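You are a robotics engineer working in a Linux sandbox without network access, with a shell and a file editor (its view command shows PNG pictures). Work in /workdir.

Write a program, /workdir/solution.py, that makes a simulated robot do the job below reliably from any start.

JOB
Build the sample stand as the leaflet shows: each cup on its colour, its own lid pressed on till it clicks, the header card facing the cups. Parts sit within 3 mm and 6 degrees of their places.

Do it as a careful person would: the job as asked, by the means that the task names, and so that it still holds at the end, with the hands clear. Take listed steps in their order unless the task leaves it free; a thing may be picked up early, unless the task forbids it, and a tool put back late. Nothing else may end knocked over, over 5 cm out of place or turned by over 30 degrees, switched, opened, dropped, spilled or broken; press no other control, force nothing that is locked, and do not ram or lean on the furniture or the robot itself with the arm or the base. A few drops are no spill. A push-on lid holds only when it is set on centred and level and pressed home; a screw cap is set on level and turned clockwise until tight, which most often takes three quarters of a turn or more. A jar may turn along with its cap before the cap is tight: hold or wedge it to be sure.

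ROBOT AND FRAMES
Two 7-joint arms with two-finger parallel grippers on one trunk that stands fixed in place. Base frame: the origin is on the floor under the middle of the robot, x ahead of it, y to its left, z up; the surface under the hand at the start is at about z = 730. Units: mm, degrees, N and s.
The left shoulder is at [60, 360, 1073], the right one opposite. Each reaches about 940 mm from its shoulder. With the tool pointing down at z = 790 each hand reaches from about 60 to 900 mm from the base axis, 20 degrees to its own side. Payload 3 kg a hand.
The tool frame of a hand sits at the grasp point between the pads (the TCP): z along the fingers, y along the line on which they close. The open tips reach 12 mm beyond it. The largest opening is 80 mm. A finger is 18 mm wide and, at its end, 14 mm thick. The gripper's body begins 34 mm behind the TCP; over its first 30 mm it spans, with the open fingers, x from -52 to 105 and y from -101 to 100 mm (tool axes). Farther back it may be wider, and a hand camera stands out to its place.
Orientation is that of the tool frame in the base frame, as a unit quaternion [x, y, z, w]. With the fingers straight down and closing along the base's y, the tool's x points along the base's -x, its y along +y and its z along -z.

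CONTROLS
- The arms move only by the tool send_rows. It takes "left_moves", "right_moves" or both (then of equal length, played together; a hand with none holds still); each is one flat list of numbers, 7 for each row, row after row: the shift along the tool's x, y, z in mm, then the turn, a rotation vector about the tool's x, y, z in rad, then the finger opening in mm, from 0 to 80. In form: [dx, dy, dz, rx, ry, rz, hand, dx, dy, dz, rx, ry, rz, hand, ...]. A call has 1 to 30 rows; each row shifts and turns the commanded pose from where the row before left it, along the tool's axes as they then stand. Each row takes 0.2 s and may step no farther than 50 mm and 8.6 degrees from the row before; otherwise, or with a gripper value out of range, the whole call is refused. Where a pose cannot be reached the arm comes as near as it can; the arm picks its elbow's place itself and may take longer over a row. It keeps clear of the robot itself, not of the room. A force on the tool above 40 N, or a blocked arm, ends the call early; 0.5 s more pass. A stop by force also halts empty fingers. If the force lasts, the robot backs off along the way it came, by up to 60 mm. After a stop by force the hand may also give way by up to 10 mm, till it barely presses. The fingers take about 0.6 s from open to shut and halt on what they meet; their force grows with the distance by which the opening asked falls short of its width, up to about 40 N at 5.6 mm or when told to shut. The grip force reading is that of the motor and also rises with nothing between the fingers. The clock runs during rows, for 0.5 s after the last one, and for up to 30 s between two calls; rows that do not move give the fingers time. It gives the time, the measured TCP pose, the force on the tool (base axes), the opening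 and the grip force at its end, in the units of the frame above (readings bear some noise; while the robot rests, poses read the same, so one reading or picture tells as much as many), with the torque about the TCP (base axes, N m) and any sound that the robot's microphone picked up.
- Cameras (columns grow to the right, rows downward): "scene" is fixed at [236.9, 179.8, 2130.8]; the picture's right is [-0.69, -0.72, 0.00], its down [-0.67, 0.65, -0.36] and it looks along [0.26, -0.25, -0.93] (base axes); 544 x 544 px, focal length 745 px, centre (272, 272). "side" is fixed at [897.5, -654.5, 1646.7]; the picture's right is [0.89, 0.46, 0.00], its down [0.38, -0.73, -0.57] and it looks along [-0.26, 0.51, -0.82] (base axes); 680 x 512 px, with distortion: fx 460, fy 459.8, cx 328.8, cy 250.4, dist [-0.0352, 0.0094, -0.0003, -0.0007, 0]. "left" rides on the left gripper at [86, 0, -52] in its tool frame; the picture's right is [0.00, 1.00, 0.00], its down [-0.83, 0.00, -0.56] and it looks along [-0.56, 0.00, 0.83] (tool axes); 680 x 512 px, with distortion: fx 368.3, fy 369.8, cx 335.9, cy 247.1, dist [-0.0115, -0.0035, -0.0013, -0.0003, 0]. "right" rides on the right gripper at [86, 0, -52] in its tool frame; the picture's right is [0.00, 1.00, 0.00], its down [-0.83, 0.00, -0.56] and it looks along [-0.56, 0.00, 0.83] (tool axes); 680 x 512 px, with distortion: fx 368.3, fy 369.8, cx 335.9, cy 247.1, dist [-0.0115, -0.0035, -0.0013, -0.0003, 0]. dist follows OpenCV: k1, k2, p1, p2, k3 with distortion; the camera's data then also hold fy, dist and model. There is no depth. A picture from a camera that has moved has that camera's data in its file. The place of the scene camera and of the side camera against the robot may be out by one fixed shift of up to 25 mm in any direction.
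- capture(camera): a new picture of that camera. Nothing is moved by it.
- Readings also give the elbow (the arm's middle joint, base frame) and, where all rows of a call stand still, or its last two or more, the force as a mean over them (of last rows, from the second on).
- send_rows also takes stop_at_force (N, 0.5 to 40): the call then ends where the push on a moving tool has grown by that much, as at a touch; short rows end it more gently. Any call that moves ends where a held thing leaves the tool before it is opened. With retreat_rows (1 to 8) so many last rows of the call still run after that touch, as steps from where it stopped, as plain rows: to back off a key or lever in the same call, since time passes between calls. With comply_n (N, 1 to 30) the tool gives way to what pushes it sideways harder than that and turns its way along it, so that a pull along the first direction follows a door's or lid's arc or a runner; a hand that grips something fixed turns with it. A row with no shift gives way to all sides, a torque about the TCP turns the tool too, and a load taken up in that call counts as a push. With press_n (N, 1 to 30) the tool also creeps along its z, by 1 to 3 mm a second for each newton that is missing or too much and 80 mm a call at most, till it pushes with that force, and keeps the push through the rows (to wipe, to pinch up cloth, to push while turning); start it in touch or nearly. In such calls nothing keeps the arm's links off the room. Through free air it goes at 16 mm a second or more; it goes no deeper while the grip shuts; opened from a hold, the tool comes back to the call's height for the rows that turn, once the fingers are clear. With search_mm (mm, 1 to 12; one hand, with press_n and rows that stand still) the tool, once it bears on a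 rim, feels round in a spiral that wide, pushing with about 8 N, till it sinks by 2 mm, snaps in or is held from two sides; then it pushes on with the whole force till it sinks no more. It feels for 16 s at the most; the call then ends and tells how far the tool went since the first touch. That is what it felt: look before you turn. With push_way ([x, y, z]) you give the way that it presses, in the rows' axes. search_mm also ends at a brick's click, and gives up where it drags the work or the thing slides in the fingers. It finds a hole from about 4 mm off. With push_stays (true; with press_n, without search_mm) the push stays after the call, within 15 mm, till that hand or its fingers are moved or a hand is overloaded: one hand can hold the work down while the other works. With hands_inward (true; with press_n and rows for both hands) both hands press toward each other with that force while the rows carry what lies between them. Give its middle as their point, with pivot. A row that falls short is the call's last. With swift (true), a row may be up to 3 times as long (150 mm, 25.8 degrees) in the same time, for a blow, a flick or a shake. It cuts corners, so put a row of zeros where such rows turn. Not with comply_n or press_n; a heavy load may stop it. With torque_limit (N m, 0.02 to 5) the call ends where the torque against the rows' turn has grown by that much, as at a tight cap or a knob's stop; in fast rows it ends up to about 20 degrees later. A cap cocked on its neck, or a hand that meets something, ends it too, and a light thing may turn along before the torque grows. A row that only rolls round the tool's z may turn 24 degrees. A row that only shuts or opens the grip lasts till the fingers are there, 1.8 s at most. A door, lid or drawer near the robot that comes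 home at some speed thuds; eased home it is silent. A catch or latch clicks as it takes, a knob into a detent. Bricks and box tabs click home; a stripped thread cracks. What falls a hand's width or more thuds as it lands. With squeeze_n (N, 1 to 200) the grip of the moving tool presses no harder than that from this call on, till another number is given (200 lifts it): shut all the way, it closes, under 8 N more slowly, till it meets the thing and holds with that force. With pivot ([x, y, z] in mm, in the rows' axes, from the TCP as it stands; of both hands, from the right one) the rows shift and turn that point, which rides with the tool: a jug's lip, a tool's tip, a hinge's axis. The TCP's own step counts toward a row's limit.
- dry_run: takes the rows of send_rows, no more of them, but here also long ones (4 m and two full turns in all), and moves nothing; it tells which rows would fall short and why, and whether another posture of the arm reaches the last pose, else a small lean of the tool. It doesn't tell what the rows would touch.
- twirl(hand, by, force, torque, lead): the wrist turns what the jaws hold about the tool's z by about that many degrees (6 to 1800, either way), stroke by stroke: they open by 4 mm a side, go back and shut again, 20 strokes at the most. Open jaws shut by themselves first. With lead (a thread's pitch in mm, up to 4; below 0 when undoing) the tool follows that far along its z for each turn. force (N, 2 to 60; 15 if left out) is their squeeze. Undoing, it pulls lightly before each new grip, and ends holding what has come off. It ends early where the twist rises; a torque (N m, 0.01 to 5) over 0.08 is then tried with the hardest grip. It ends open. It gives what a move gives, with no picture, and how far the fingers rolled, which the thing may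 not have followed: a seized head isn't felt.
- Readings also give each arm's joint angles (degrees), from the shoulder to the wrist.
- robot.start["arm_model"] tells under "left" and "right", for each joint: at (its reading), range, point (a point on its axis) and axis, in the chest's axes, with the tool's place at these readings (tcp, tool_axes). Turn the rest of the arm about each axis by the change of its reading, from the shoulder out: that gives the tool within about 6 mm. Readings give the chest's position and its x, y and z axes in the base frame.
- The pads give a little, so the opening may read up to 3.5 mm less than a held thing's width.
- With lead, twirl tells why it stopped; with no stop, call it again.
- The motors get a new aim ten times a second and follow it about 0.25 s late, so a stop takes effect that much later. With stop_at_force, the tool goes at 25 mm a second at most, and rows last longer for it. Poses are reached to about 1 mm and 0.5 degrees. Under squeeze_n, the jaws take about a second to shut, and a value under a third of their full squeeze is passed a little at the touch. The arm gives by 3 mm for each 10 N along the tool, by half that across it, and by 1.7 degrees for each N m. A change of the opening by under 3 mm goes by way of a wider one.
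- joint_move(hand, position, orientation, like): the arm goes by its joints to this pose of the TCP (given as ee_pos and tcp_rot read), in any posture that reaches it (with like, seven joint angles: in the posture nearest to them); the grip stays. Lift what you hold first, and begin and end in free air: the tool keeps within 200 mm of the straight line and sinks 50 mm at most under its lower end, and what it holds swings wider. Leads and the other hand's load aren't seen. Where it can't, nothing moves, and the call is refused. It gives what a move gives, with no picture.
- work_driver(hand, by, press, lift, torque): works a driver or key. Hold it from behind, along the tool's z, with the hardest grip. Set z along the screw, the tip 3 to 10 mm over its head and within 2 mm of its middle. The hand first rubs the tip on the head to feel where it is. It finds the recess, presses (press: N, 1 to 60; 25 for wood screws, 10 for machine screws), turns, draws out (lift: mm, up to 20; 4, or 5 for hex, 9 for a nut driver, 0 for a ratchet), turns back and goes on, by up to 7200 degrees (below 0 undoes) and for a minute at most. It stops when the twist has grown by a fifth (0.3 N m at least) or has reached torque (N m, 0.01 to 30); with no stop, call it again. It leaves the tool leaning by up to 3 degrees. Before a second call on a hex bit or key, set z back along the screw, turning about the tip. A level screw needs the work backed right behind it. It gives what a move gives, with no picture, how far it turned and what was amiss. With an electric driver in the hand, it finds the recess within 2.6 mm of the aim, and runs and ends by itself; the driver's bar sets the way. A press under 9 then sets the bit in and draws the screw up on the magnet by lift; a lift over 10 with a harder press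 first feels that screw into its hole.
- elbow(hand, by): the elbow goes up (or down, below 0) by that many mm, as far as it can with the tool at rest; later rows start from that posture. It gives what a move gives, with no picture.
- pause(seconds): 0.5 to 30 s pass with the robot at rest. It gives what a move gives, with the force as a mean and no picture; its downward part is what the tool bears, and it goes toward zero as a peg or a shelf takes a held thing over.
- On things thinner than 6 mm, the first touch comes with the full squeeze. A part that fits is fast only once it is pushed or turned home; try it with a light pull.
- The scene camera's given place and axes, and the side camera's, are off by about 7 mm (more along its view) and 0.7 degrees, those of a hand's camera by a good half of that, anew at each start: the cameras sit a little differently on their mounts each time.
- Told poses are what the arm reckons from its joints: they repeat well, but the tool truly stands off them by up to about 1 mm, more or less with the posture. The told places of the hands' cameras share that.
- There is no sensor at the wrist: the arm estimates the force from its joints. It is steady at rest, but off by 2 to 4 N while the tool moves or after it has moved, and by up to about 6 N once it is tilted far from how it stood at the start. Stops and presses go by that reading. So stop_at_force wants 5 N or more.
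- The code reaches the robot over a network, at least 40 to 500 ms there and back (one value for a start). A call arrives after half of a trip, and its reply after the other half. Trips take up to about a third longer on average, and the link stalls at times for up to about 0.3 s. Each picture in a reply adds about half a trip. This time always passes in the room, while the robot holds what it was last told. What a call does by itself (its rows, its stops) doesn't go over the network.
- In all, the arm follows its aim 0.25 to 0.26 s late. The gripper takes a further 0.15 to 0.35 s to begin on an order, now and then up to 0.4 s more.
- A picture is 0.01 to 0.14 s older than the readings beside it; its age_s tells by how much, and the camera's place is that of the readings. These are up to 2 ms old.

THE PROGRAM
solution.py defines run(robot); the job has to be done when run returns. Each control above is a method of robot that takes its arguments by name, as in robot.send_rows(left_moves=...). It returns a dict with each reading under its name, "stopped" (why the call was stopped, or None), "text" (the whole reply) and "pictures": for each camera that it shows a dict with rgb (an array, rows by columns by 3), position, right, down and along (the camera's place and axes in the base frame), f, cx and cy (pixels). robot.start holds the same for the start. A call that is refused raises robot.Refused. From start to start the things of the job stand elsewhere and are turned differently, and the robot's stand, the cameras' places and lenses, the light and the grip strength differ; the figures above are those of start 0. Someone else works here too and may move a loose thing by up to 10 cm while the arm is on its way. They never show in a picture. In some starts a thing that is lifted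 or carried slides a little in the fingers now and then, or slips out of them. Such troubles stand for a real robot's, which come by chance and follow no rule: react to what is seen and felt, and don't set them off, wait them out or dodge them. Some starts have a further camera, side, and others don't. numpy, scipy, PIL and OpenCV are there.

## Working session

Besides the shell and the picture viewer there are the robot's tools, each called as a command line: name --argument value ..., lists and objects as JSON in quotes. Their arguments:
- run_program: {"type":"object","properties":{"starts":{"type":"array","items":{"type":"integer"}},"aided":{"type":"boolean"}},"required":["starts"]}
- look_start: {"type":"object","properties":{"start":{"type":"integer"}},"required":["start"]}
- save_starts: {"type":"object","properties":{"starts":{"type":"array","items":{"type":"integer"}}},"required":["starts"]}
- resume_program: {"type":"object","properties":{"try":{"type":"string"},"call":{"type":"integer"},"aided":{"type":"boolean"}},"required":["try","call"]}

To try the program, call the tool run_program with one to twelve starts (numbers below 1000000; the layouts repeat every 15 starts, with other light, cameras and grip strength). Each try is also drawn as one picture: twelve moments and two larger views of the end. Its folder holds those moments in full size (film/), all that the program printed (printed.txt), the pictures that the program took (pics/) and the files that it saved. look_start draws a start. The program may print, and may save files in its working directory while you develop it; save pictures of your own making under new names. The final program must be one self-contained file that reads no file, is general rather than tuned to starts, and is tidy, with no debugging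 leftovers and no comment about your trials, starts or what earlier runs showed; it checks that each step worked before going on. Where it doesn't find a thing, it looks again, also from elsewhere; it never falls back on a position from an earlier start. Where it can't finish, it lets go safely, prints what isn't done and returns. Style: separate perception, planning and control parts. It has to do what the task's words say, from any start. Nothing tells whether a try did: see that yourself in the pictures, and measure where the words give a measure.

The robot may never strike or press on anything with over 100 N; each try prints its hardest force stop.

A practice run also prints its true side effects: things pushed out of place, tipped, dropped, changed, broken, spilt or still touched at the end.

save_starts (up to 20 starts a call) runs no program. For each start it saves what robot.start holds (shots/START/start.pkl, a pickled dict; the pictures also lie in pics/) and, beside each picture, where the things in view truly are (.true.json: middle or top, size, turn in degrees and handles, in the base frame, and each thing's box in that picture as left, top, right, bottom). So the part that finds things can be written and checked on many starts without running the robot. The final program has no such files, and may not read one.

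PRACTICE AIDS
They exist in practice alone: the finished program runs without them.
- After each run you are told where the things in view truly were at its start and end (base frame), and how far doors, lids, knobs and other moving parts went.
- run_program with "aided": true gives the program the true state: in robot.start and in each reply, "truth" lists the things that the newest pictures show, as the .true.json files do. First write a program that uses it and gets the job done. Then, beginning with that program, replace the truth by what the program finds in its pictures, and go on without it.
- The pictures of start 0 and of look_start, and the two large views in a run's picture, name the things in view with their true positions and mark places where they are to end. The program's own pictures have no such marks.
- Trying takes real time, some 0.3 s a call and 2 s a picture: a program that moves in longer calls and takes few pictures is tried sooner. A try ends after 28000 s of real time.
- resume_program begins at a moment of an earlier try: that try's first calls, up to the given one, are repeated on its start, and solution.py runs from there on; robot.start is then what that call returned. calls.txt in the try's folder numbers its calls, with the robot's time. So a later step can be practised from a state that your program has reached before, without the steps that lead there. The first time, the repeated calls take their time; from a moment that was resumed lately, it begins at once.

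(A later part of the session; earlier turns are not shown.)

```bash
cd /workdir; cat src/d_detect.py
```

```text
# ======================================================================================
# Perception: finding the parts
# ======================================================================================

WORK_AREA = np.array([[270, -640], [1000, 640]])
ON_TABLE = (4, 4, FIXED, FIXED, FIXED, 5)
STANDING = (3, 3, 0.4, FIXED, FIXED, 3)
STAND_AT_REST = (1, 1, 0.4, 0.03, 0.03, 0.2)
PLAY = (0.8, 0.8, FIXED, FIXED, FIXED, 0.3)
SIDE_PLAY = (0.8, FIXED, FIXED, FIXED, FIXED, FIXED)
SEATED = (1.5, 1.5, 0.5, 0.6, 0.6, 1)
IN_HAND = (0.5, 0.3, 3, 0.5, 3, 0.5)
SOFT_IN_HAND = (0.05, 0.3, 3, 0.5, 0.5, FIXED)


def learn_table_tint(camera, pictures, level):
    """The mat is the commonest colour in the middle of the table."""
    spots = lattice(range(370, 830, 12), range(-400, 400, 12), [level])
    hues = []
    for picture in pictures:
        pixels, inside = picture.project(spots)
        hues.append(sample(picture.hues, pixels[inside]))
    hues = np.vstack(hues)
    tint = np.median(hues, axis=0)
    for width in (0.12, 0.06, 0.04):
        tint = np.median(hues[np.abs(hues - tint)[:, :2].max(1) < width], axis=0)
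    camera.table_tint = tint


def paint_match(picture, shape, poses, blind, occlusion=False):
    """For each pose and each of the shape's patches: the shares of its spots that are seen with the
    right and with a wrong colour."""
    poses = np.asarray(poses)
    right, wrong = [], []
    for tint, spots, wanted in shape.patches:
        if occlusion:
            spots = spots[shape.faces(spots, apply(inverse(poses[0]), picture.eye))]
        pixels, seen = picture.project(spots @ poses[:, :3, :3].transpose(0, 2, 1) + poses[:, None, :3, 3])
        seen &= ~lookup(blind, pixels)
        agrees = (lookup(picture.tints, pixels) & BIT[tint] > 0) == wanted
        right.append((seen & agrees).sum(1) / max(len(spots), 3))
        wrong.append((seen & ~agrees).sum(1) / max(len(spots), 3))
    return np.transpose(right), np.transpose(wrong)


def paint_score(picture, shape, poses, blind, occlusion=False):
    right, wrong = paint_match(picture, shape, poses, blind, occlusion)
    return (right - wrong).mean(1)


def blobs(picture, tint, blind, level):
    """The middles and areas, on a level plane, of the picture's patches of one tint."""
    mask = ((picture.tints & BIT[tint] > 0) & ~blind).astype(np.uint8)
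    mask = cv2.morphologyEx(mask, cv2.MORPH_OPEN, np.ones((3, 3), np.uint8))
    mask = cv2.morphologyEx(mask, cv2.MORPH_CLOSE, np.ones((3, 3), np.uint8))
    for contour in cv2.findContours(mask, cv2.RETR_LIST, cv2.CHAIN_APPROX_SIMPLE)[0]:
        if cv2.contourArea(contour) > 70:
            moments = cv2.moments(cv2.convexHull(picture.on_level(contour, level)[:, :2].astype(np.float32)))
            middle = np.array([moments['m10'], moments['m01']]) / max(moments['m00'], 1.0)
            if np.all((middle > WORK_AREA[0]) & (middle < WORK_AREA[1])):
                yield middle, moments['m00']


def guesses(thing, views, level):
    """The poses on the table at which patches of colour suggest the thing, the likeliest first."""
    shape, found = thing.shape, []
    turns = np.array([turn('z', yaw) for yaw in np.arange(0, max(shape.period, 1), min(15, 350 / thing.radius))])
    for picture, blind in views:
        patches = {}
        for tint, point, area in shape.marks:
            if (tint, point[2]) not in patches:
                patches[tint, point[2]] = list(blobs(picture, tint, blind, level + point[2]))
            for middle, size in patches[tint, point[2]]:
                if 0.35 < size / area < 2.6:
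                    poses = shift(*middle, level) @ turns @ shift(*-point[:2])
                    scores = paint_score(picture, shape, poses, blind)
                    found.append((scores.max(), poses[scores.argmax()]))
    rated = []
    for _, pose in sorted(found, key=lambda guess: -guess[0])[:70]:
        rated.append((sum(max(0.0, paint_score(p, shape, [pose], blind)[0]) ** 2 for p, blind in views), pose))
    kept = []
    for _, pose in sorted(rated, key=lambda guess: -guess[0]):
        if all(gap(pose, other)[0] > 18 or (shape.period == 360 and gap(pose, other)[1] > 90) for other in kept):
            kept.append(pose)
    return kept


def centre_on_paint(thing, pose, views):
    """Moves a pose over the table to where the thing's colours agree best with the pictures."""
    views = [(p, blind) for p, blind in views if paint_match(p, thing.shape, [pose], blind)[0].mean() > 0.2]
    for step in (4.0, 1.5):
        yaws = np.arange(-2, 3) * min(3 * step, 60 * step / thing.radius) if thing.shape.period else [0]
        moves = sorted(lattice(step * np.arange(-2, 3), step * np.arange(-2, 3), yaws), key=np.linalg.norm)
        poses = [pose @ flat(x, y, 0, yaw) for x, y, yaw in moves]
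        scores = np.zeros(len(poses))
        for picture, blind in views:
            scores += np.maximum(paint_score(picture, thing.shape, poses, blind, True), 0) ** 2
        pose = poses[scores.argmax()]
    return pose


def support(thing, pose, picture, blind, others):
    """From 0 to 1: how well a picture bears out this pose, by colours and by edges."""
    right, wrong = (shares[0] for shares in paint_match(picture, thing.shape, [pose], blind, True))
    seen = right + wrong
    outline = Outline(picture, thing.shape, pose, others)
    if seen.mean() < 0.3 or len(outline) < 20:
        return 0.0
    colours = right[seen > 0.2] / seen[seen > 0.2]
    edges = outline.match(pose, 2.5).hit.mean()
    colours = (colours.mean() + np.quantile(colours, thing.shape.doubtful)) / 2
    return seen.mean() * np.clip((colours - 0.6) / 0.35, 0, 1) * np.clip((edges - 0.35) / 0.5, 0, 1)


def known(things, itself=None):
    return [(t.shape, t.pose) for t in things if t is not itself and t.pose is not None]


def views_of(pictures, others):
    """Each picture with the pixels that the fingers or other things take up."""
    return [(picture, picture.silhouette([(picture.fingers, picture.hand), *others])) for picture in pictures]


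def leans(shape, pose):
    return [pose @ turn('x', angle) for angle in np.arange(-4, 5) * shape.slack / 2] if shape.slack else [pose]


def examine(thing, pose, views, others):
    """Fits a rough pose on the table to the nearest views. Returns their support and the pose."""
    views = [(p, blind) for p, blind in views if paint_score(p, thing.shape, [pose], blind, True)[0] > 0.15]
    views = sorted(views, key=lambda view: np.linalg.norm(view[0].eye - pose[:3, 3]))[:4]
    pictures = [picture for picture, _ in views]
    pose = snap(thing.shape, leans(thing.shape, pose), pictures, grid(4.8, 0.8), others)
    pose = refine(thing.shape, pose, pictures, ON_TABLE, others, (3.5, 3, 2.5, 2)).pose
    return sum(support(thing, pose, p, blind, others) for p, blind in views), pose


def find(thing, pictures, others, level, hint=None):
    """The support of the pose on the table that the pictures bear out best, and that pose."""
    views = views_of(pictures, others)
    found = [(0.0, None) if hint is None else examine(thing, flat(*hint[:2, 3], level + thing.shape.stand, yaw_of(hint)),
                                                      views, others)]
    for count, pose in enumerate(guesses(thing, views, level + thing.shape.stand)[:14]):
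        if count < 4 or max(backing for backing, _ in found) < 0.5:
            found.append(examine(thing, centre_on_paint(thing, pose, views), views, others))
    return max(found, key=lambda entry: entry[0])


def confirm(thing, pose, pictures, others, spread):
    """Fits a pose that is known to a few mm to close pictures."""
    fits = [refine(thing.shape, start, pictures, spread, others)
            for start in (pose, snap(thing.shape, leans(thing.shape, pose), pictures, grid(2.4, 0.4), others))]
    return max(fits, key=lambda fit: fit.agreement)


def fit_on_way(thing, goal, way_out, pictures, others):
    """Fits a part that is in its seat or somewhere on its way in."""
    stops = [shift(*share * way_out) @ goal for share in np.linspace(0, 1, 8)]
    start = snap(thing.shape, stops, pictures, grid(3, 0.75, np.eye(3)), others)
    return max((confirm(thing, pose, pictures, others, SEATED) for pose in (goal, start)), key=lambda fit: fit.agreement)


def follow(stand, picture, others):
    """Fits the stand to a close picture. A push at one end may have shifted and turned it."""
    fit = confirm(stand, stand.pose, [picture], others, STAND_AT_REST)
    if not fit.good(0.85):
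        pivot = shift(*picture.hand[:3, 3])
        turns = [pivot @ turn('z', yaw) @ inverse(pivot) @ stand.pose for yaw in np.arange(-4, 4.1, 0.5)]
        start = snap(stand.shape, turns, [picture], grid(12, 0.75), others)
        pushed = refine(stand.shape, start, [picture], STAND_AT_REST, others)
        if pushed.good(fit.agreement + 0.05):
            fit = pushed
    return fit


def fit_in_hand(shape, held, picture, others, spread):
    """The pose in the tool frame of a shape between the fingers, where it may have slid or swung."""
    hand = picture.hand
    fit = refine(shape, hand @ held, [picture], spread, others, (8, 6, 4, 3, 2, 2), hand)
    if not fit.good(0.65, 0):
        swings = [hand @ turn('y', spread[4] * step) @ held for step in sorted(range(-8, 9), key=abs)]
        slides = lattice(spread[0] * np.arange(-12, 12.1, 1.5), np.arange(-4, 30, 0.6), [0]) @ [hand[:3, 0], -UP, UP]
        slid = refine(shape, snap(shape, swings, [picture], slides, others), [picture], spread, others, (6, 4, 3, 2, 2), hand)
        if slid.good(fit.agreement + 0.1):
            fit = slid
    return Fit(inverse(hand) @ fit.pose, fit.agreement, fit.points)


class Surroundings:
    """All that stands about besides the parts (leaflet, wall, the neighbours' things), as a height map.
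    Space is free where a picture shows the bare table or a part behind it."""

    CELL = 8.0

    def __init__(self, pictures, things, level):
        self.origin = np.array([200.0, -760.0, level])
        count = np.array([112, 190, 42])
        floor = self.origin + self.CELL * lattice(range(count[0]), range(count[1]), [0])
        filled = np.ones((count[2], len(floor)), bool)
        for picture in pictures:
            sight = self._free_sight(picture, things)
            for layer, cells in enumerate(filled):
                open_cells = np.flatnonzero(cells)
                points = floor[open_cells] + [0, 0, layer * self.CELL]
                pixels, inside = picture.project(points)
                cells[open_cells[inside & (np.linalg.norm(points - picture.eye, axis=1) < lookup(sight, pixels))]] = False
        self.heights = self.CELL * np.cumprod(filled, axis=0).sum(0).reshape(count[:2])
        self._limit_heights()
        solid = self.CELL * np.arange(count[2]) < self.heights[..., None]
        self.room = self.CELL * (ndimage.distance_transform_edt(~solid) - 0.5)

    @staticmethod
    def _free_sight(picture, things):
        """For each pixel, how far its ray is known to meet none of the surroundings."""
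        sight = np.where(picture.tints & (BIT['mat'] | BIT['side table']) > 0, 750, 0).astype(np.float32)
        for thing in things:
            if thing.pose is not None:
                behind = 40 if thing.kind == 'card' else thing.radius + 20
                sight[picture.silhouette([(thing.shape, thing.pose)])] = np.linalg.norm(thing.middle - picture.eye) + behind
        sight = cv2.erode(cv2.dilate(sight, np.ones((3, 3))), np.ones((7, 7)))
        _, labels, stats, _ = cv2.connectedComponentsWithStats((sight > 0).astype(np.uint8))
        sight[(stats[labels, cv2.CC_STAT_AREA] < 0.04 * sight.size) | picture.silhouette([(picture.fingers, picture.hand)])] = 0
        return sight

    def _limit_heights(self):
        """The pictures only bound the heights. Wide things are leaflets that lean back to the wall; the rest is low."""
        free = ndimage.binary_opening(self.heights == 0, np.ones((2, 2)))
        rows = np.arange(len(free))[:, None]
        front = np.maximum.accumulate(np.where(free, rows, -1), axis=0)
        heights = np.where((front >= 0) & ndimage.binary_opening(self.heights > 0, np.ones((2, 2))), self.heights, 0.0)
        wide = ndimage.binary_opening(ndimage.maximum_filter1d(heights > 0, 6, axis=0), np.ones((1, 32))) & (heights > 0)
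        ramp = 1.8 * self.CELL * np.cumsum(np.maximum.accumulate(wide, axis=0), axis=0) - 10
        self.heights = np.where(ramp > 0, ramp, np.minimum(heights, 72))
        self.heights[np.flatnonzero(free.sum(1) > 20).max():] = np.inf

    def distance(self, points):
        cells = (points - self.origin) / self.CELL
        return ndimage.map_coordinates(self.room, cells.T, order=1, mode='nearest')
```

```bash
cd /workdir; cat src/e_plan.py
```

```text
# ======================================================================================
# Planning: grips, reach, clearance and routes
# ======================================================================================

SIDES = {'left': 1, 'right': -1}
DOWN = turn('y', 180)
ARM_LENGTH, WRIST_BEHIND, WRIST_OFFSET = 719.0, 207.0, 88.0
ROLL_MIDDLE, ROLL_RANGE = -45.0, 166.0
FINGER_TIP, FINGER_HALF = 12.0, 9.0
PEG_RUN_UP = PEG_HALF + 26
CLEARANCES = {'upright': 25, 'shelf': 15, 'peg': 15, 'cup': 20, 'lid': 15, 'card': 12}
ARM_CLEARANCE = 50.0


def shoulder(side):
    return np.array([60.0, 360.0 * SIDES[side], 1073.0])


def wrist(side, tool):
    """Where the wrist joint is for one or many poses of the tool, and the way from the tool's axis to it."""
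    axis = tool[..., :3, 2]
    behind = tool[..., :3, 3] - WRIST_BEHIND * axis
    way = shoulder(side) - behind
    way -= (way * axis).sum(-1, keepdims=True) * axis
    return behind + WRIST_OFFSET * way, way


def reach_margin(side, tool):
    return ARM_LENGTH - np.linalg.norm(wrist(side, tool)[0] - shoulder(side), axis=-1)


def roll(side, tool):
    """The last joint's turn from the middle of its range, counted about the vertical."""
    way = wrist(side, tool)[1]
    x, y = ((way * tool[..., :3, axis]).sum(-1) for axis in (0, 1))
    return wrap(np.degrees(np.arctan2(y, x)) - SIDES[side] * ROLL_MIDDLE)


def arm_points(side, tool):
    """Points on the wrist and the near end of the forearm."""
    joint = wrist(side, tool)[0]
    forearm = (shoulder(side) + [0, 0, 150] - joint) / 730
    return np.vstack([joint + 62 * BALL + length * forearm for length in (0, 60, 120)])


def heading(side, tool, near):
    """The tool's yaw, unwrapped the way the wrist has to turn if its roll is near a given one."""
    x, y, _ = tool[:3, 3] - shoulder(side)
    return np.degrees(np.arctan2(y, x)) + near + wrap(roll(side, tool) - near)


def lean_and_yaw(tool):
    """The smallest turn (a rotation vector) from straight down to the tool's axis, and the yaw that remains."""
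    axis = np.cross(tool[:3, 2], [0, 0, 1])
    lean = axis / max(np.linalg.norm(axis), 1e-9) * (180 - tilt_of(tool))
    return lean, yaw_of(twist([0, 0, 0, *-lean]) @ tool @ DOWN)


class Course:
    """The way between two poses of a tool, with the wrist turning the way in which it is free. Its steps
    are place, lean and yaw; with steady, the lean is that of the load, which then does not tip on the way."""

    def __init__(self, side, start, goal, start_roll=None, steady=False):
        start_roll = roll(side, start) if start_roll is None else start_roll
        winding = heading(side, goal, roll(side, goal)) - heading(side, start, start_roll)
        self.side, self.ends = side, np.array([start, goal])
        self.slant = twist([0, 0, 0, *lean_and_yaw(goal)[0] @ goal[:3, :3] * steady])
        (first_lean, first_yaw), (last_lean, last_yaw) = map(lean_and_yaw, self.ends @ inverse(self.slant))
        self.first = np.array([*start[:3, 3], *first_lean, first_yaw])
        self.last = np.array([*goal[:3, 3], *last_lean, first_yaw + winding + wrap(last_yaw - first_yaw - winding)])

    def pose(self, step):
        return twist(step[:6]) @ turn('z', step[6]) @ DOWN @ self.slant

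    def strain(self, tools):
        """How much nearer than the ends these poses come to the limits of the arm."""
        reach, spin = min(20, *reach_margin(self.side, self.ends)), max(135, *np.abs(roll(self.side, self.ends)))
        return np.maximum(reach - reach_margin(self.side, tools), 0) + np.maximum(np.abs(roll(self.side, tools)) - spin, 0)


def route(side, start, goal, height, start_roll=None):
    """Poses up to a height, straight across and down."""
    course = Course(side, at_least(start, height), at_least(goal, height), start_roll)
    count = int(np.linalg.norm((course.last - course.first) * [1, 1, 1, 3, 3, 3, 3]) / 120) + 2
    return [course.pose(step) for step in np.linspace(course.first, course.last, count)] + [goal]


def cheapest_path(tolls, start, goal):
    """The cells of a grid along which the sum of the tolls is least."""
    index = np.arange(tolls.size).reshape(tolls.shape)
    ring_of = np.pad(index, 1, constant_values=-1)
    links = []
    for step in itertools.product((0, 1), (-1, 0, 1), (-1, 0, 1)):
        beside = np.roll(ring_of, np.negative(step), (0, 1, 2))[1:-1, 1:-1, 1:-1]
        links.append((index[beside >= 0], beside[beside >= 0], np.full(np.sum(beside >= 0), np.linalg.norm(step))))
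    here, there, lengths = map(np.concatenate, zip(*links))
    graph = sparse.csr_matrix((lengths * (tolls.flat[here] + tolls.flat[there]), (here, there)), (tolls.size,) * 2)
    before = sparse.csgraph.dijkstra(graph, indices=index[start], return_predecessors=True)[1]
    path = [index[goal]]
    while before[path[-1]] >= 0:
        path.append(before[path[-1]])
    return np.transpose(np.unravel_index(path[::-1], tolls.shape))


class Relief:
    """The height of what stands on each small square of the table, a little widened."""

    CELL, STEP = 4.0, 16.0

    def __init__(self, things, surroundings):
        self.origin = surroundings.origin
        heights = np.kron(np.minimum(surroundings.heights, 400), np.ones((2, 2)))
        for shape, pose in known(things):
            for body, _ in shape.solids:
                corners = apply(pose, body.corners) - self.origin
                outline = cv2.convexHull((corners[:, 1::-1] / self.CELL).round().astype(np.int32))
                heights = np.maximum(heights, cv2.fillConvexPoly(np.zeros_like(heights), outline, corners[:, 2].max()))
        self.heights = ndimage.grey_dilation(heights, size=5).astype(np.float32)

    def lowest(self, side, tool, places, points, clearances):
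        """For each place, the least height of a tool so turned at which its points have their clearances,
        and the arm its own."""
        arm = arm_points(side, tool)[::3] - tool[:3, 3]
        offsets, stride = np.r_[points @ tool[:3, :3].T, arm], [self.heights.shape[1], 1]
        clearances = np.r_[clearances, np.full(len(arm), ARM_CLEARANCE)]
        cells, steps = ((xy / self.CELL).round().astype(int) @ stride for xy in (places - self.origin[:2], offsets[:, :2]))
        needed = self.heights.take(cells[:, None] + steps, mode='clip') + np.float32(clearances - offsets[:, 2])
        return self.origin[2] + needed.max(1)

    def low_route(self, course, points, clearances):
        """Poses between the ends of a course, low over bare table where there is a way, else over the things."""
        xs, ys = np.arange(336, 930, self.STEP), np.arange(-544, 550, self.STEP)
        places = lattice(xs, ys, [0])[:, :2]
        steps = np.linspace(course.first, course.last, int(np.linalg.norm((course.last - course.first)[3:]) / 15) + 2)
        tolls = np.zeros((len(steps), len(xs), len(ys)))
        for step, layer in zip(steps, tolls):
            tools = np.tile(course.pose(step), (len(places), 1, 1))
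            tools[:, :2, 3], tools[:, 2, 3] = places, self.lowest(course.side, tools[0], places, points, clearances)
            layer.flat = 1 + (tools[:, 2, 3] - tools[:, 2, 3].min()) / 6 + 2 * course.strain(tools)
        start, goal = ((index % len(steps), np.abs(xs - steps[index, 0]).argmin(), np.abs(ys - steps[index, 1]).argmin())
                       for index in (0, -1))
        cells = cheapest_path(tolls + ndimage.gaussian_filter(tolls, (0, 1, 1)), start, goal)
        path = steps[cells[:, 0]]
        path[1:-1, :2] = places[0] + self.STEP * cells[1:-1, 1:]
        path[1:-1] = (path[:-2] + path[1:-1] + path[2:]) / 3
        poses = [course.pose(step) for step in path]
        needed = np.array([self.lowest(course.side, pose, pose[None, :2, 3], points, clearances)[0] for pose in poses])
        apart = np.abs(np.subtract.outer(*[np.arange(len(poses))] * 2))
        heights = (needed - 1.5 * self.STEP * np.maximum(apart - 1, 0)).max(1)
        return [shift(z=height - pose[2, 3]) @ pose for pose, height in zip(poses, heights)]


def sledge_path(start, goal):
    """Poses by which the card drags its holder along: it can only turn it, and push it at right angles."""
    x, y, _ = (goal - start)[:3, 3]
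    length, first = np.hypot(x, y), yaw_of(start)
    square = first + wrap(np.degrees(np.arctan2(y, x)) + 90 - first, 180)
    last = square + wrap(yaw_of(goal) - square)
    keys = np.array([[0, first], [0, square], [1, square], [1, last]])
    path = []
    for before, after in zip(keys, keys[1:]):
        count = int(np.max(np.abs(after - before) * [length / 15, 1 / 8])) + 1
        for share, yaw in np.linspace(before, after, count + 1)[1:]:
            path.append(flat(*(start[:3, 3] + share * np.array([x, y, 0])), yaw))
    return path


def surface(xs, ys, zs, step):
    """Points on the surface of a box."""
    points = lattice(*(np.linspace(lo, hi, int(np.ceil(abs(hi - lo) / step)) + 1) for lo, hi in (xs, ys, zs)))
    return points[((points == points.min(0)) | (points == points.max(0))).any(1)]


HAND_BOXES = (((span(24), span(101), (-46, -34)), 12), ((span(31), span(101), (-100, -56)), 15),
              (((-52, -25), span(17), (-80, -40)), 14), (((68, 105), span(14), (-75, -35)), 14),
              ((span(50), span(101), (-145, -115)), 30))
HAND_POINTS = np.vstack([*(surface(*box, step) for box, step in HAND_BOXES), lattice((42, 55), [0], (-58, -72)),
                         *(ring(52, z, 16) for z in range(-250, -99, 25))])
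SLEDGE_POINTS = np.vstack([surface(span(80), span(2.5), (0, 30), 10), surface(span(40), span(25), (-2, 15), 10)])
BALL = np.vstack([ring(np.cos(a), np.sin(a), 12) for a in np.radians([-75, -45, -15, 15])])


def finger_points(opening):
    tip = surface(span(FINGER_HALF), (0, 14), (-5, FINGER_TIP), 4.7)
    shank = np.vstack([surface(span(10), (y - 10, y), (z, z), 5) for y, z in ((17, -10), (20, -15), (23.5, -20), (27, -26))])
    finger = np.r_[tip, shank] + [0, opening / 2, 0]
    return np.r_[finger, finger * [1, -1, 1]]


@dataclass
class Grip:
    """The tool's pose in a part's frame. A rough grip serves only to bring the part nearer.
    With a run-up, the part goes into its place along its y from so far away."""
    tool: np.ndarray
    width: float
    cost: float = 0.0
    rough: bool = False
    run_up: float = 0.0


def both_ways(*values):
    return [0] + [sign * value for value in values for sign in (1, -1)]


def from_above(x, y, floor, yaw, lean=0.0):
    """A tool pose over a point with the fingertips down to a floor, leaning about the closing axis."""
    sin, cos = np.sin(np.radians(lean)), np.cos(np.radians(lean))
    return flat(x, y, floor + FINGER_TIP * cos + FINGER_HALF * abs(sin), yaw) @ DOWN @ turn('y', lean)


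def grips(thing):
    """The ways to hold a part, leaving out those that its symmetries give."""
    if thing.kind == 'upright':
        return [Grip(flat(0, 0, height, yaw) @ DOWN @ turn('y', lean), width, cost + abs(lean) / 6)
                for yaw, height, width, cost in ((90, 43, 17.6, 0), (0, 44, 21.7, 1.5)) for lean in both_ways(10, 20)]
    if thing.kind == 'shelf':
        return [Grip(from_above(x, 0, 1.7, yaw + half), width, cost)
                for x, yaw, width, cost in ((-4, 0, 57.8, 0), (21.7, 90, 25.5, 6)) for half in (0, 180)]
    if thing.kind == 'peg':
        found = [Grip(from_above(0, -23, 1.7, -90), PEG_SIDE, run_up=PEG_RUN_UP)]
        for lean in both_ways(10, 20, 28, 34, 39, 44):
            found += [Grip(from_above(0, y, 1.7, 90, lean), PEG_SIDE, abs(lean) / 8 + abs(y) / 15, True) for y in both_ways(12, 23)]
            found.append(Grip(from_above(0, 0, 1.7, 0, lean), 2 * PEG_HALF, abs(lean) / 8 + 3, True))
        return found
    if thing.kind == 'cup':
        height = max(SHELF_TOP - BASE_TOP + FINGER_TIP + 2.5, CUP_HEIGHT[thing.colour] - 4)
        return [Grip(flat(0, 0, height + abs(lean) / 8) @ DOWN @ turn('y', lean), 2 * CUP_RADIUS[thing.colour],
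                     abs(lean) / 5, abs(lean) > 10) for lean in both_ways(8, 18)]
    if thing.kind == 'lid':
        return [Grip(from_above(0, 0, 1.3, 0, lean), 2 * LID_RADIUS[thing.colour], abs(lean) / 5, lean != 0)
                for lean in both_ways(8, 15, 24)]
    found = [Grip(flat(x, 0, CARD_HEIGHT - depth, yaw) @ DOWN @ turn('y', lean), 5.0, cost + abs(x) / 30 + abs(lean) / 8)
             for depth, cost in ((21, 0), (10, 4)) for x in both_ways(44, 65)
             for yaw in (0, 180) for lean in both_ways(15, 30)]
    return [grip for grip in found if fits_hand(thing, grip.tool)]


def fits_hand(thing, tool):
    """Whether the hand's body keeps off the part that it holds."""
    points = apply(inverse(tool), thing.shape.points)
    return all(Convex.box(*box).distance(points).min() > 4 for box, _ in HAND_BOXES)


def symmetries(thing):
    return [turn('z', yaw) for yaw in range(0, 360, thing.shape.period or 15)]


@dataclass
class Pick:
    """How a hand takes a part: it comes down to a pose, and shuts there or at a second one."""
    side: str
    grip: Grip
    tool: np.ndarray
    opening: float
    cost: float
    second: np.ndarray = None


@dataclass
class Plan:
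    """A pick, the poses through which the part then goes, and the parts that have to make way first."""
    thing: Thing
    pick: Pick
    path: list
    cost: float
    obstacles: list = ()

    @property
    def target(self):
        return self.path[-1]


class Planner:
    """Chooses arm, grip and wrist turn so that a part can be taken and set down without touching anything."""

    def __init__(self, things, surroundings, level, failures):
        self.things, self.surroundings, self.level, self.failures = things, surroundings, level, failures

    def room(self, points, ignore=()):
        """How far the points are from the parts and the surroundings."""
        least = self.surroundings.distance(points).min()
        for thing in self.things:
            if thing.pose is not None and thing not in ignore:
                near = points[np.linalg.norm(points - thing.middle, axis=1) < thing.radius + 25]
                if len(near):
                    least = min(least, thing.shape.distance(apply(inverse(thing.pose), near)).min())
        return min(least, 25.0)

    def clearance(self, side, tool, opening, thing, ignore=()):
        """The least room round the hand while it comes straight down to a pose at which it holds the thing."""
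        rise = lattice([0], [0], (0, 14, 28, 45, 70))[:, None]
        body = np.vstack([apply(tool, HAND_POINTS), arm_points(side, tool)])
        fingers = apply(tool, finger_points(opening))
        return min(self.room((fingers + rise).reshape(-1, 3), [thing, *ignore]),
                   self.room((body + rise[::2]).reshape(-1, 3), [thing, *ignore]) - 4, body[:, 2].min() - self.level - 4)

    def cost(self, side, tool, opening, thing, ignore=()):
        """How awkward a pose is; infinite where it can't be taken. With the tool leaning far, the elbow's
        swing widens the wrist's range."""
        margin, spare = reach_margin(side, tool), ROLL_RANGE - abs(roll(side, tool))
        if margin < (0 if spare > -6 else 10) or (spare < 10 and tilt_of(tool) > 155):
            return np.inf
        room = self.clearance(side, tool, opening, thing, ignore)
        if room < 1.0:
            return np.inf
        return (max(0, 35 - margin) ** 2 / 300 + max(0, 42 - spare) ** 2 / 250 + max(0, 16 - room) ** 2 / 30
                + max(0, -SIDES[side] * tool[1, 3]) / 200)

    def placing_cost(self, side, pose, grip, thing, ignore):
        return max(self.cost(side, pose @ shift(y=-back) @ grip.tool, grip.width + 8, thing, ignore)
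                   for back in {0, grip.run_up / 2, grip.run_up})

    def picks(self, thing, side, grip, ignore=()):
        """The ways to take the part with this grip. Fingers that come askew turn a peg or an upright
        straight as they shut."""
        skews = [0]
        if thing.kind in ('peg', 'upright') and grip.width < 20:
            skews = both_ways(9, 18, 27) if grip.run_up else both_ways(9, 18, 27, 36)
        elif thing.kind == 'peg':
            skews = both_ways(5, 10)
        found = []
        for symmetry in symmetries(thing):
            tool, ways = thing.pose @ symmetry @ grip.tool, []
            for skew, (play, extra) in itertools.product(skews, ((14, 0), (6, 2))):
                cost = grip.cost + abs(skew) / 6 + extra
                if cost < min((way.cost for way in ways), default=np.inf):
                    angle, centre = np.radians(abs(skew)), shift(*tool[:3, 3])
                    opening = min(80, grip.width / np.cos(angle) + 2 * FINGER_HALF * np.tan(angle) + play)
                    askew = centre @ turn('z', skew) @ inverse(centre) @ tool
                    ways.append(Pick(side, grip, askew, opening, cost + self.cost(side, askew, opening, thing, ignore)))
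            if thing.kind == 'card':
                ways += self.tipping_picks(thing, side, grip)
            for way in ways:
                way.cost += 6 * sum(max(gap(way.tool, tool)) < 8 for tool in self.failures)
            found.append(min(ways, key=lambda way: way.cost))
        return [way for way in found if np.isfinite(way.cost)]

    def tipping_picks(self, card, side, grip):
        """A hand that leans outward reaches farther; it then tips card and holder toward itself."""
        toward = np.sign(apply(inverse(card.pose), shoulder(side))[1])
        edge, top = shift(0, toward * HOLDER_HALF, -CARD_SEAT), shift(*grip.tool[:3, 3])
        found = []
        for angle in range(3, 22, 3):
            tool = card.pose @ top @ turn('x', -toward * 1.5 * angle) @ inverse(top) @ grip.tool
            second = card.pose @ edge @ turn('x', -toward * angle) @ inverse(edge) @ grip.tool
            opening = 17 + 0.6 * angle
            cost = max(self.cost(side, pose, opening, card) for pose in (tool, second))
            found.append(Pick(side, grip, tool, opening, grip.cost + 1 + angle / 3 + cost, second))
        return found

    def plans(self, thing, targets, ignore=(), rough=False):
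        """The plans that bring a part to one of the (pose, cost) targets, the cheapest first."""
        found = []
        for grip in sorted(grips(thing), key=lambda grip: grip.cost):
            if (grip.rough and not rough) or grip.cost > min((plan.cost for plan in found), default=np.inf) + 1:
                continue
            for side in SIDES:
                picks = self.picks(thing, side, grip)
                places = self.placings(side, grip, thing, targets, ignore) if picks else []
                pairs = [Plan(thing, pick, [pose], pick.cost + cost
                              + abs(roll(side, pick.tool) - roll(side, pose @ grip.tool)) / 300)
                         for pick in picks for cost, pose in places]
                found += sorted(pairs, key=lambda plan: plan.cost)[:3]
        return sorted(found, key=lambda plan: plan.cost)

    def viewpoints(self, point, sides):
        """Hands and their poses from which the cameras see a point from four sides, near by."""
        views = []
        for side, yaw in itertools.product(sides, range(0, 360, 15)):
            tool = flat(*point[:2], self.level + 165, yaw) @ shift(-25) @ DOWN
            if np.isfinite(cost := self.cost(side, tool, 80, None)):
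                views.append((cost, yaw, side, tool))
        chosen = []
        for view in sorted(views, key=lambda view: view[0]):
            if all(abs(wrap(view[1] - other[1])) > 70 for other in chosen):
                chosen.append(view)
        return sorted(((side, tool) for _, _, side, tool in chosen), key=lambda view: (view[0], roll(*view)))

    def placings(self, side, grip, thing, targets, ignore=()):
        """The (cost, pose) pairs of those (pose, cost) targets at which a hand can let go of a part."""
        places = [(extra + self.placing_cost(side, pose, grip, thing, ignore), pose) for pose, extra in targets]
        return sorted((place for place in places if np.isfinite(place[0])), key=lambda place: place[0])

    def carrying_route(self, side, start, start_roll, goal, thing, held):
        """Poses by which a hand brings its load to a goal, keeping it low, so that it can't fall far."""
        corners = thing.shape.corners()
        load = apply(held, surface(*zip(corners.min(0), corners.max(0)), 12) if thing.shape.period else corners)
        points = np.vstack([load, finger_points(30), HAND_POINTS])
        clearances = np.where(np.arange(len(points)) < len(load), CLEARANCES[thing.kind], 12.0)
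        return Relief(self.things, self.surroundings).low_route(Course(side, start, goal, start_roll, True), points, clearances)

    def free_spots(self, thing):
        """Places on the table with room round the part that both arms reach, the roomiest first."""
        spots = lattice(range(380, 740, 24), range(-288, 289, 24), [self.level + 8])
        room = self.surroundings.distance(spots)
        for other in self.things:
            if other is not thing and other.pose is not None:
                height = other.middle[2] - self.level
                room = np.minimum(room, other.shape.distance(apply(inverse(other.pose), spots + [0, 0, height - 8])) - height / 2)
        margins = np.array([min(reach_margin(side, shift(*spot) @ DOWN) for side in SIDES) for spot in spots])
        merit = np.minimum(room, thing.radius + 55) + np.minimum(margins, 40)
        order = [i for i in np.argsort(-merit) if room[i] > thing.radius + 8 and margins[i] > 5]
        kept = []
        for spot in spots[order]:
            if all(np.linalg.norm(spot - other) > 60 for other in kept):
                kept.append(spot)
        return [shift(x, y, self.level) for x, y, _ in kept]

    def best_picks(self, thing, ignore=()):
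        """The few easiest ways to take a part at all."""
        found = []
        for grip in sorted(grips(thing), key=lambda grip: grip.cost):
            if grip.cost < min((pick.cost for pick in found), default=np.inf) + 1:
                found += [pick for side in SIDES for pick in self.picks(thing, side, grip, ignore)]
        return sorted(found, key=lambda pick: pick.cost)[:4]

    def relays(self, thing, targets, ignore=()):
        """Plans that set the part down where a second plan can take it to its target."""
        here = thing.pose
        for spot in self.free_spots(thing)[:6] if self.best_picks(thing) else ():
            stops = []
            for yaw in range(0, thing.shape.period or 1, 45):
                thing.pose = spot @ turn('z', yaw)
                onward = self.plans(thing, targets, ignore)
                if onward:
                    stops += [(thing.pose @ symmetry, onward[0].cost) for symmetry in symmetries(thing)]
            thing.pose = here
            found = self.plans(thing, stops, rough=True) if stops else []
            if found:
                return found
        return []

    def asides(self, thing, path):
        """Plans that set a part down away from a path."""
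        spots = [spot for spot in self.free_spots(thing) if min(gap(spot, pose)[0] for pose in path) > 130]
        return self.plans(thing, [(spot @ symmetry, 0) for spot in spots[:3] for symmetry in symmetries(thing)], rough=True)

    def unblockings(self, thing, targets, ignore, loose):
        """Plans that set aside a loose part which keeps the hands from this one or from its targets."""
        places = [thing.pose, *(pose for pose, _ in targets[:4])]
        for other in sorted(loose, key=lambda other: min(gap(other.pose, pose)[0] for pose in places))[:4]:
            here, other.pose = other.pose, None
            helps = self.plans(thing, targets, ignore) or self.relays(thing, targets, ignore)
            other.pose = here
            if helps and (found := self.asides(other, places)):
                return found
        return []

    def drags(self, card, holder, goals):
        """Plans that drag the card in its holder to one of the (pose, cost) goals."""
        lids = [t for t in self.things if t.kind == 'lid' and t.pose is not None and t.seat is None]
        least = min(8, self.room(apply(card.pose, SLEDGE_POINTS), [card, holder, *lids]) - 1)
        courses = []
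        for goal, cost in goals:
            path = sledge_path(card.pose, goal)
            swept = np.vstack([apply(pose, SLEDGE_POINTS) for pose in path])
            if self.room(swept, [card, holder, *lids]) > least:
                obstacles = [lid for lid in lids if lid.shape.distance(apply(inverse(lid.pose), swept)).min() < 10]
                courses.append((cost + len(path) / 6 + 3 * len(obstacles), path, obstacles))
        picks = [pick for grip in grips(card) if grip.cost < 3 for side in SIDES
                 for pick in self.picks(card, side, grip) if pick.second is None]
        found = []
        for cost, path, obstacles in sorted(courses, key=lambda course: course[0]):
            for pick in picks:
                worst = max(self.cost(pick.side, pose @ pick.grip.tool, pick.opening, card) for pose in path[::-3])
                if np.isfinite(worst):
                    found.append(Plan(card, pick, path, cost + pick.cost + worst, obstacles))
            if len(found) > 8:
                break
        return sorted(found, key=lambda plan: plan.cost)

    def clearings(self, thing, card, holder):
        """Plans that drag the card out of the way to a part."""
        picks = self.best_picks(thing, [card, holder])
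        here, goals = card.pose, []
        for distance, bearing, yaw in itertools.product(range(50, 251, 40), range(0, 360, 30), range(-90, 91, 30)):
            goal = here @ turn('z', bearing) @ shift(distance) @ turn('z', yaw - bearing)
            if picks and goal[0, 3] < here[0, 3] + 20:
                card.pose = goal
                goals.append((goal, min(self.cost(p.side, p.tool, p.opening, thing, [holder]) for p in picks)))
        card.pose = here
        return self.drags(card, holder, [(goal, cost) for goal, cost in goals if np.isfinite(cost)])
```

```bash
cd /workdir; cat src/f_control.py src/h_steps.py
```

```text
# ======================================================================================
# Control: one arm's moves, grip and camera
# ======================================================================================

class Trouble(Exception):
    """A step went wrong in a way that another try may mend."""


class Slip(Trouble):
    """The robot felt a held thing leave the fingers."""


class Link:
    """The robot, its newest readings, and a count of the snaps and clicks that it has heard."""

    def __init__(self, robot):
        self.robot, self.readings, self.snaps = robot, robot.start, 0

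    def call(self, control, **arguments):
        try:
            reply = getattr(self.robot, control)(**arguments)
        except self.robot.Refused as refusal:
            raise Trouble(f'the robot refuses: {refusal}') from refusal
        if 'left_ee_pos' in reply:
            self.readings = reply
        self.snaps += bool(re.search('heard:.*(snap|click)', reply['text']))
        return reply


def rows_through(start, poses, step, angle=8.0):
    """Row steps (mm and rad, along the tool's axes) that lead in straight lines through the poses."""
    rows = []
    for goal in poses:
        change = untwist(inverse(start) @ goal)
        count = int(max(np.linalg.norm(change[:3]) / step, np.linalg.norm(change[3:]) / angle)) + 1
        for index in range(count):
            turned = twist([0, 0, 0, *(change[3:] * index / count)])
            rows.append([*(change[:3] / count @ turned[:3, :3]), *np.radians(change[3:] / count)])
        start = goal
    return rows


class Arm:
    def __init__(self, link, side):
        self.link, self.side = link, side
        self.camera = Camera()
        self.opening = 80.0
        self.exact = None
        self.first_posture = list(self.read('joint angles'))

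    def read(self, name):
        return self.link.readings[f'{self.side}_{name}']

    @property
    def pose(self):
        """The tool's pose; a picture taken since the last move tells its turn more finely than the readings."""
        if self.exact is not None:
            return self.exact
        pose = shift(*self.read('ee_pos'))
        pose[:3, :3] = Rotation.from_quat(self.read('tcp_rot')).as_matrix()
        return pose

    @property
    def width(self):
        return self.read('width')

    @property
    def force(self):
        return np.array(self.read('ft_force'))

    @property
    def roll(self):
        return SIDES[self.side] * (self.read('joint angles')[-1] - ROLL_MIDDLE)

    @property
    def twisted(self):
        """Whether upper arm or forearm have wound themselves far round, toward the ends of their joints."""
        return np.abs(self.read('joint angles')[:5:2]).max() > 105

    def route(self, goal, height):
        return route(self.side, self.pose, goal, height, self.roll)

    def moves(self, rows):
        return {f'{self.side}_moves': [float(value) for row in rows for value in (*row, self.opening)]}

    def send(self, rows, **options):
        """Plays the rows. Returns the last reply."""
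        self.exact = None
        for first in range(0, len(rows), 30):
            reply = self.link.call('send_rows', **self.moves(rows[first:first + 30]), **options)
            if reply['stopped']:
                break
        return reply

    def play(self, rows, **options):
        """Plays rows that nothing should stop."""
        stopped = self.send(rows, **options)['stopped']
        if stopped:
            raise (Slip if 'left the tool' in stopped else Trouble)(f'the {self.side} arm was {stopped}')

    def still(self, count=1, **options):
        return self.send([[0.0] * 6] * count, **options)

    def reaches(self, poses):
        rows = rows_through(self.pose, poses[::-1 - len(poses) // 24][::-1], 400, 70)
        return 'every row is in reach' in self.link.call('dry_run', **self.moves(rows[:30]))['text']

    def move(self, *poses, step=45.0):
        """Moves through free air."""
        self.play(rows_through(self.pose, poses, step))
        distance, angle = gap(self.pose, poses[-1])
        if distance > 8 or angle > 4:
            raise Trouble(f'the {self.side} arm falls short of its goal')

    def swing(self, goal):
        """Goes by the joints to a pose, in a posture like the first one. Returns whether it could."""
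        try:
            self.link.call('joint_move', hand=self.side, position=goal[:3, 3].tolist(), like=self.first_posture,
                           orientation=Rotation.from_matrix(goal[:3, :3]).as_quat().tolist())
        except Trouble:
            return False
        self.exact = None
        return True

    def shift_rows(self, shifts, step):
        return rows_through(self.pose, [shift(*total) @ self.pose for total in np.cumsum(shifts, axis=0)], step)

    def slide(self, *shifts, step=20.0, **options):
        """Shifts the tool along the base's axes and leaves its turn alone."""
        self.play(self.shift_rows(shifts, step), **options)

    def feel(self, way, force=6.0, step=3.0):
        """Moves slowly by a shift or till it touches, and eases a push. Returns how far short it stopped."""
        goal, before, along = self.pose[:3, 3] + way, self.force, way / np.linalg.norm(way)
        self.send(self.shift_rows([way], step), stop_at_force=force)
        short = (goal - self.pose[:3, 3]) @ along
        if (before - self.force) @ along > 6:
            self.slide(-1.5 * along)
        return short

    def press(self, way, force, seconds=0.6, **options):
        """Pushes in a direction with a force."""
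        self.still(round(seconds / 0.2), press_n=force, push_way=(way @ self.pose[:3, :3]).tolist(), **options)

    def settle(self, goal, back, point=(0, 0, 0), tolerance=0.35, tries=5):
        """Brings a point that rides with the tool (in its axes) to its place at the goal. The arm moves in
        small jumps, so it backs off and comes again till it is near enough."""
        way = back / np.linalg.norm(back)
        self.move(goal, step=10.0)
        if gap(goal, self.pose)[1] > 0.55:
            self.move(shift(*back) @ goal, goal, step=10.0)
        for _ in range(tries):
            error = apply(goal, point) - apply(self.pose, point)
            if np.linalg.norm(error - (error @ way) * way) < tolerance and abs(error @ way) < 1.2:
                break
            self.slide(back + 0.75 * error, -back)

    def shut(self, force, opening=0.0):
        """Shuts the fingers with a force, but no farther than to an opening. A light grip needs time to settle."""
        self.opening = opening
        self.still(2 if force > 8 else 1, squeeze_n=force)
        for _ in range(0 if force > 8 else 6):
            before = self.width
            self.link.call('pause', seconds=1.0)
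            if abs(before - self.width) < 0.4:
                break

    def open(self, opening):
        self.opening = float(min(opening, 80))
        self.still(2)

    def look(self):
        data = self.link.call('capture', camera=self.side)['pictures'][self.side]
        picture = Picture(data, self.camera, self.pose, self.width)
        self.exact = picture.tool
        return picture


# ======================================================================================
# The job: the leaflet's steps
# ======================================================================================

class Assembly(Workbench):

    def aim(self, picture, seat, receiver):
        """Measures the stand, and then the part that offers the seat, which has some play. Returns the seat's pose."""
        self.see_stand(picture)
        goal = self.base.pose @ seat
        if receiver is not None:
            fit = self.see(receiver, [picture], SIDE_PLAY if receiver.kind == 'upright' else PLAY)
            if not fit.good(0.3, 0):
                raise Trouble(f'the {receiver} is not where it was')
            if fit.good():
                goal = fit.pose @ inverse(receiver.pose) @ goal
        return goal

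    def insert(self, seat, offset, set_in, receiver):
        """Sets the held part in its seat from an offset and lets go. Where it stops short, it tries a little aside."""
        hold, self.hold.thing.tried_seat = self.hold, seat
        for probe in PROBES:
            goal = self.aim(self.carry(shift(*offset) @ self.base.pose @ seat), seat, receiver)
            set_in(goal @ shift(*probe))
            if hold.thing.seat is None:
                self.see_stand(self.see_hold())
            if hold.thing.seat is not None or misfit(hold.thing, hold.pose, self.base.pose @ seat) < 6:
                return self.let_go()
            self.back_out()
        raise Trouble(f'the {hold.thing} does not go into its place')

    def check_seated(self, thing, arm):
        """Looks whether a part has stayed in its seat; in doubt, also from another side."""
        self.focus, pictures = thing.middle, [arm.look()]
        self.see_stand(pictures[0])
        if not self.note_seated(thing, pictures):
            high = raised(arm.pose, 40)
            arm.move(high, high @ turn('z', np.copysign(60, roll(arm.side, high))))
            if not self.note_seated(thing, [*pictures, arm.look()]):
                raise Trouble(f'the {thing} has not stayed in its place')

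    def mount(self, seat, offset, set_in, receiver):
        hold = self.hold
        self.insert(seat, offset, set_in, receiver)
        self.check_seated(hold.thing, hold.arm)

    def plug(self, seat, depth, receiver, aside=0.0):
        offset = (depth + 15) * UP + aside * self.base.pose[:3, 1]
        self.mount(seat, offset, lambda goal: self.plug_in(goal, depth), receiver)

    @staticmethod
    def vacant(seats, things):
        return [seat for seat in seats if all(t.seat is None or gap(seat, t.seat)[0] > 50 for t in things)]

    def fit_upright(self, upright):
        seats = [flat(x, ROW_Y, MORTISE_FLOOR) for x in span(MORTISE_X)]
        self.plug(self.fetch(upright, self.vacant(seats, self.uprights)), BASE_TOP - MORTISE_FLOOR, self.base)

    def fit_shelf(self, shelf):
        first, second = sorted((apply(t.seat, [0, 0, SHOULDER]) for t in self.uprights), key=lambda point: point[0])
        x, y, _ = second - first
        seat = flat(*(first + second)[:2] / 2, MORTISE_FLOOR + SHOULDER, np.degrees(np.arctan2(y, x)))
        self.plug(self.fetch(shelf, [seat], self.uprights), UPRIGHT_HEIGHT - SHOULDER, None)

    def fit_peg(self, peg):
        seats = [t.seat @ shift(z=CROSS_HOLE_Z - PEG_SIDE / 2) for t in self.uprights]
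        seat = self.fetch(peg, self.vacant(seats, self.pegs), [self.shelf, *self.uprights])
        upright = min(self.uprights, key=lambda upright: gap(upright.seat, seat)[0])
        self.mount(seat, 8 * UP - PEG_RUN_UP * (self.base.pose @ seat)[:3, 1], self.push_peg, upright)

    def push_peg(self, goal):
        """Nothing stops a peg at its place, and the stand slides easily, so it goes by sight alone."""
        hold, way = self.hold, goal[:3, 1]
        self.line_up(goal, way, PEG_HALF + 11, (0, PEG_HALF, 0))
        for _ in range(4):
            hold.arm.feel((hold.lag(goal, way) + 0.3) * way)
            self.see_stand(self.see_hold())
            goal = self.base.pose @ hold.thing.tried_seat
            if not 1.2 < abs(hold.lag(goal, way)) < PEG_HALF:
                break

    def place_cup(self, cup):
        seat = flat(*apply(self.shelf.seat, [DOT_X[cup.colour], 0, 0])[:2], BASE_TOP)
        self.mount(self.fetch(cup, [seat], [self.shelf]), (SHELF_TOP - BASE_TOP + 15) * UP, self.lower_cup, self.shelf)

    def lower_cup(self, goal):
        self.line_up(goal, -UP, SHELF_TOP - BASE_TOP, tolerance=0.6)
        self.hold.arm.feel(self.hold.lag(goal, -UP) * -UP)

    def fit_lid(self, lid):
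        cup = self.cups[COLOURS.index(lid.colour)]
        seat = self.fetch(lid, [raised(cup.seat, CUP_HEIGHT[lid.colour] - LID_OVERLAP)], [cup])
        arm = self.hold.arm
        self.insert(seat, (LID_OVERLAP + 20) * UP, self.set_lid, cup)
        if lid.seat is None:
            self.press_home(lid, arm)
        self.check_seated(lid, arm)

    def set_lid(self, goal):
        self.line_up(goal, -UP, LID_OVERLAP)
        self.snap_on(self.hold.thing, self.hold.arm, [14])

    def snap_on(self, lid, arm, forces):
        """Comes down on a lid's seat and presses ever harder. The lid counts as mounted once it is heard to snap."""
        snaps = self.link.snaps
        arm.feel(-10 * UP, 5, step=2)
        for force in forces:
            arm.press(-UP, force, 1.0)
            if self.link.snaps > snaps:
                lid.seat = lid.tried_seat
                break

    def press_home(self, lid, arm):
        """Presses with shut fingers on a lid that lies loose on its cup; from its rim they would slide off."""
        picture = arm.look()
        self.see_stand(picture)
        goal, fit = self.base.pose @ lid.tried_seat, self.see(lid, [picture], SEATED)
        if not fit.good(0.45) or misfit(lid, fit.pose, raised(goal, 2)) > 3.5:
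            raise Trouble(f'the {lid} lies askew on its cup')
        arm.shut(20)
        arm.slide(apply(goal, [0, 0, LID_HEIGHT + FINGER_TIP + 7]) - arm.pose[:3, 3], step=10)
        self.snap_on(lid, arm, [20, 25, 30])
        arm.slide(50 * UP)
        arm.open(80)
        if lid.seat is None:
            raise Trouble(f'the {lid} does not snap on')

    def fit_card(self, card):
        if self.dragged and card.pose is not None and card.way_out is None:
            if plans := self.planner.drags(card, self.holder, [(self.card_home, 0)]):
                self.drag(self.choose(plans))
                self.dragged = False
        seat = self.fetch(card, [shift(0, SLOT_Y, SLOT_FLOOR)], [self.holder])
        self.plug(seat, BASE_TOP - SLOT_FLOOR, self.base, 8.0)

    def steps(self):
        order = ((self.fit_upright, self.uprights), (self.fit_shelf, [self.shelf]), (self.fit_peg, self.pegs),
                 (self.place_cup, self.cups), (self.fit_lid, self.lids), (self.fit_card, [self.card]))
        return [(step, thing) for step, things in order for thing in things]

    def pending(self):
        return [(step, thing) for step, thing in self.steps() if thing.seat is None]

    def build(self):
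        """Does the steps in their order. After any trouble it frees the hands and looks over the table again."""
        troubles, in_order = Counter(), False
        while pending := self.pending():
            step, thing = pending[0]
            try:
                if in_order:
                    step(thing)
                else:
                    self.free_hands()
                    self.survey()
                in_order = True
            except Trouble as trouble:
                print(f'Trouble: {trouble}.')
                in_order = False
                troubles[thing] += 1
                if troubles[thing] > 5:
                    break


def run(robot):
    job = Assembly(robot)
    for action in (job.build, job.free_hands):
        try:
            action()
        except Exception as error:
            print(f'Stopped: {error!r}.')
    missing = [str(thing) for _, thing in job.pending()]
    print(f'Not in place: {", ".join(missing)}.' if missing else 'The stand is built.')
```

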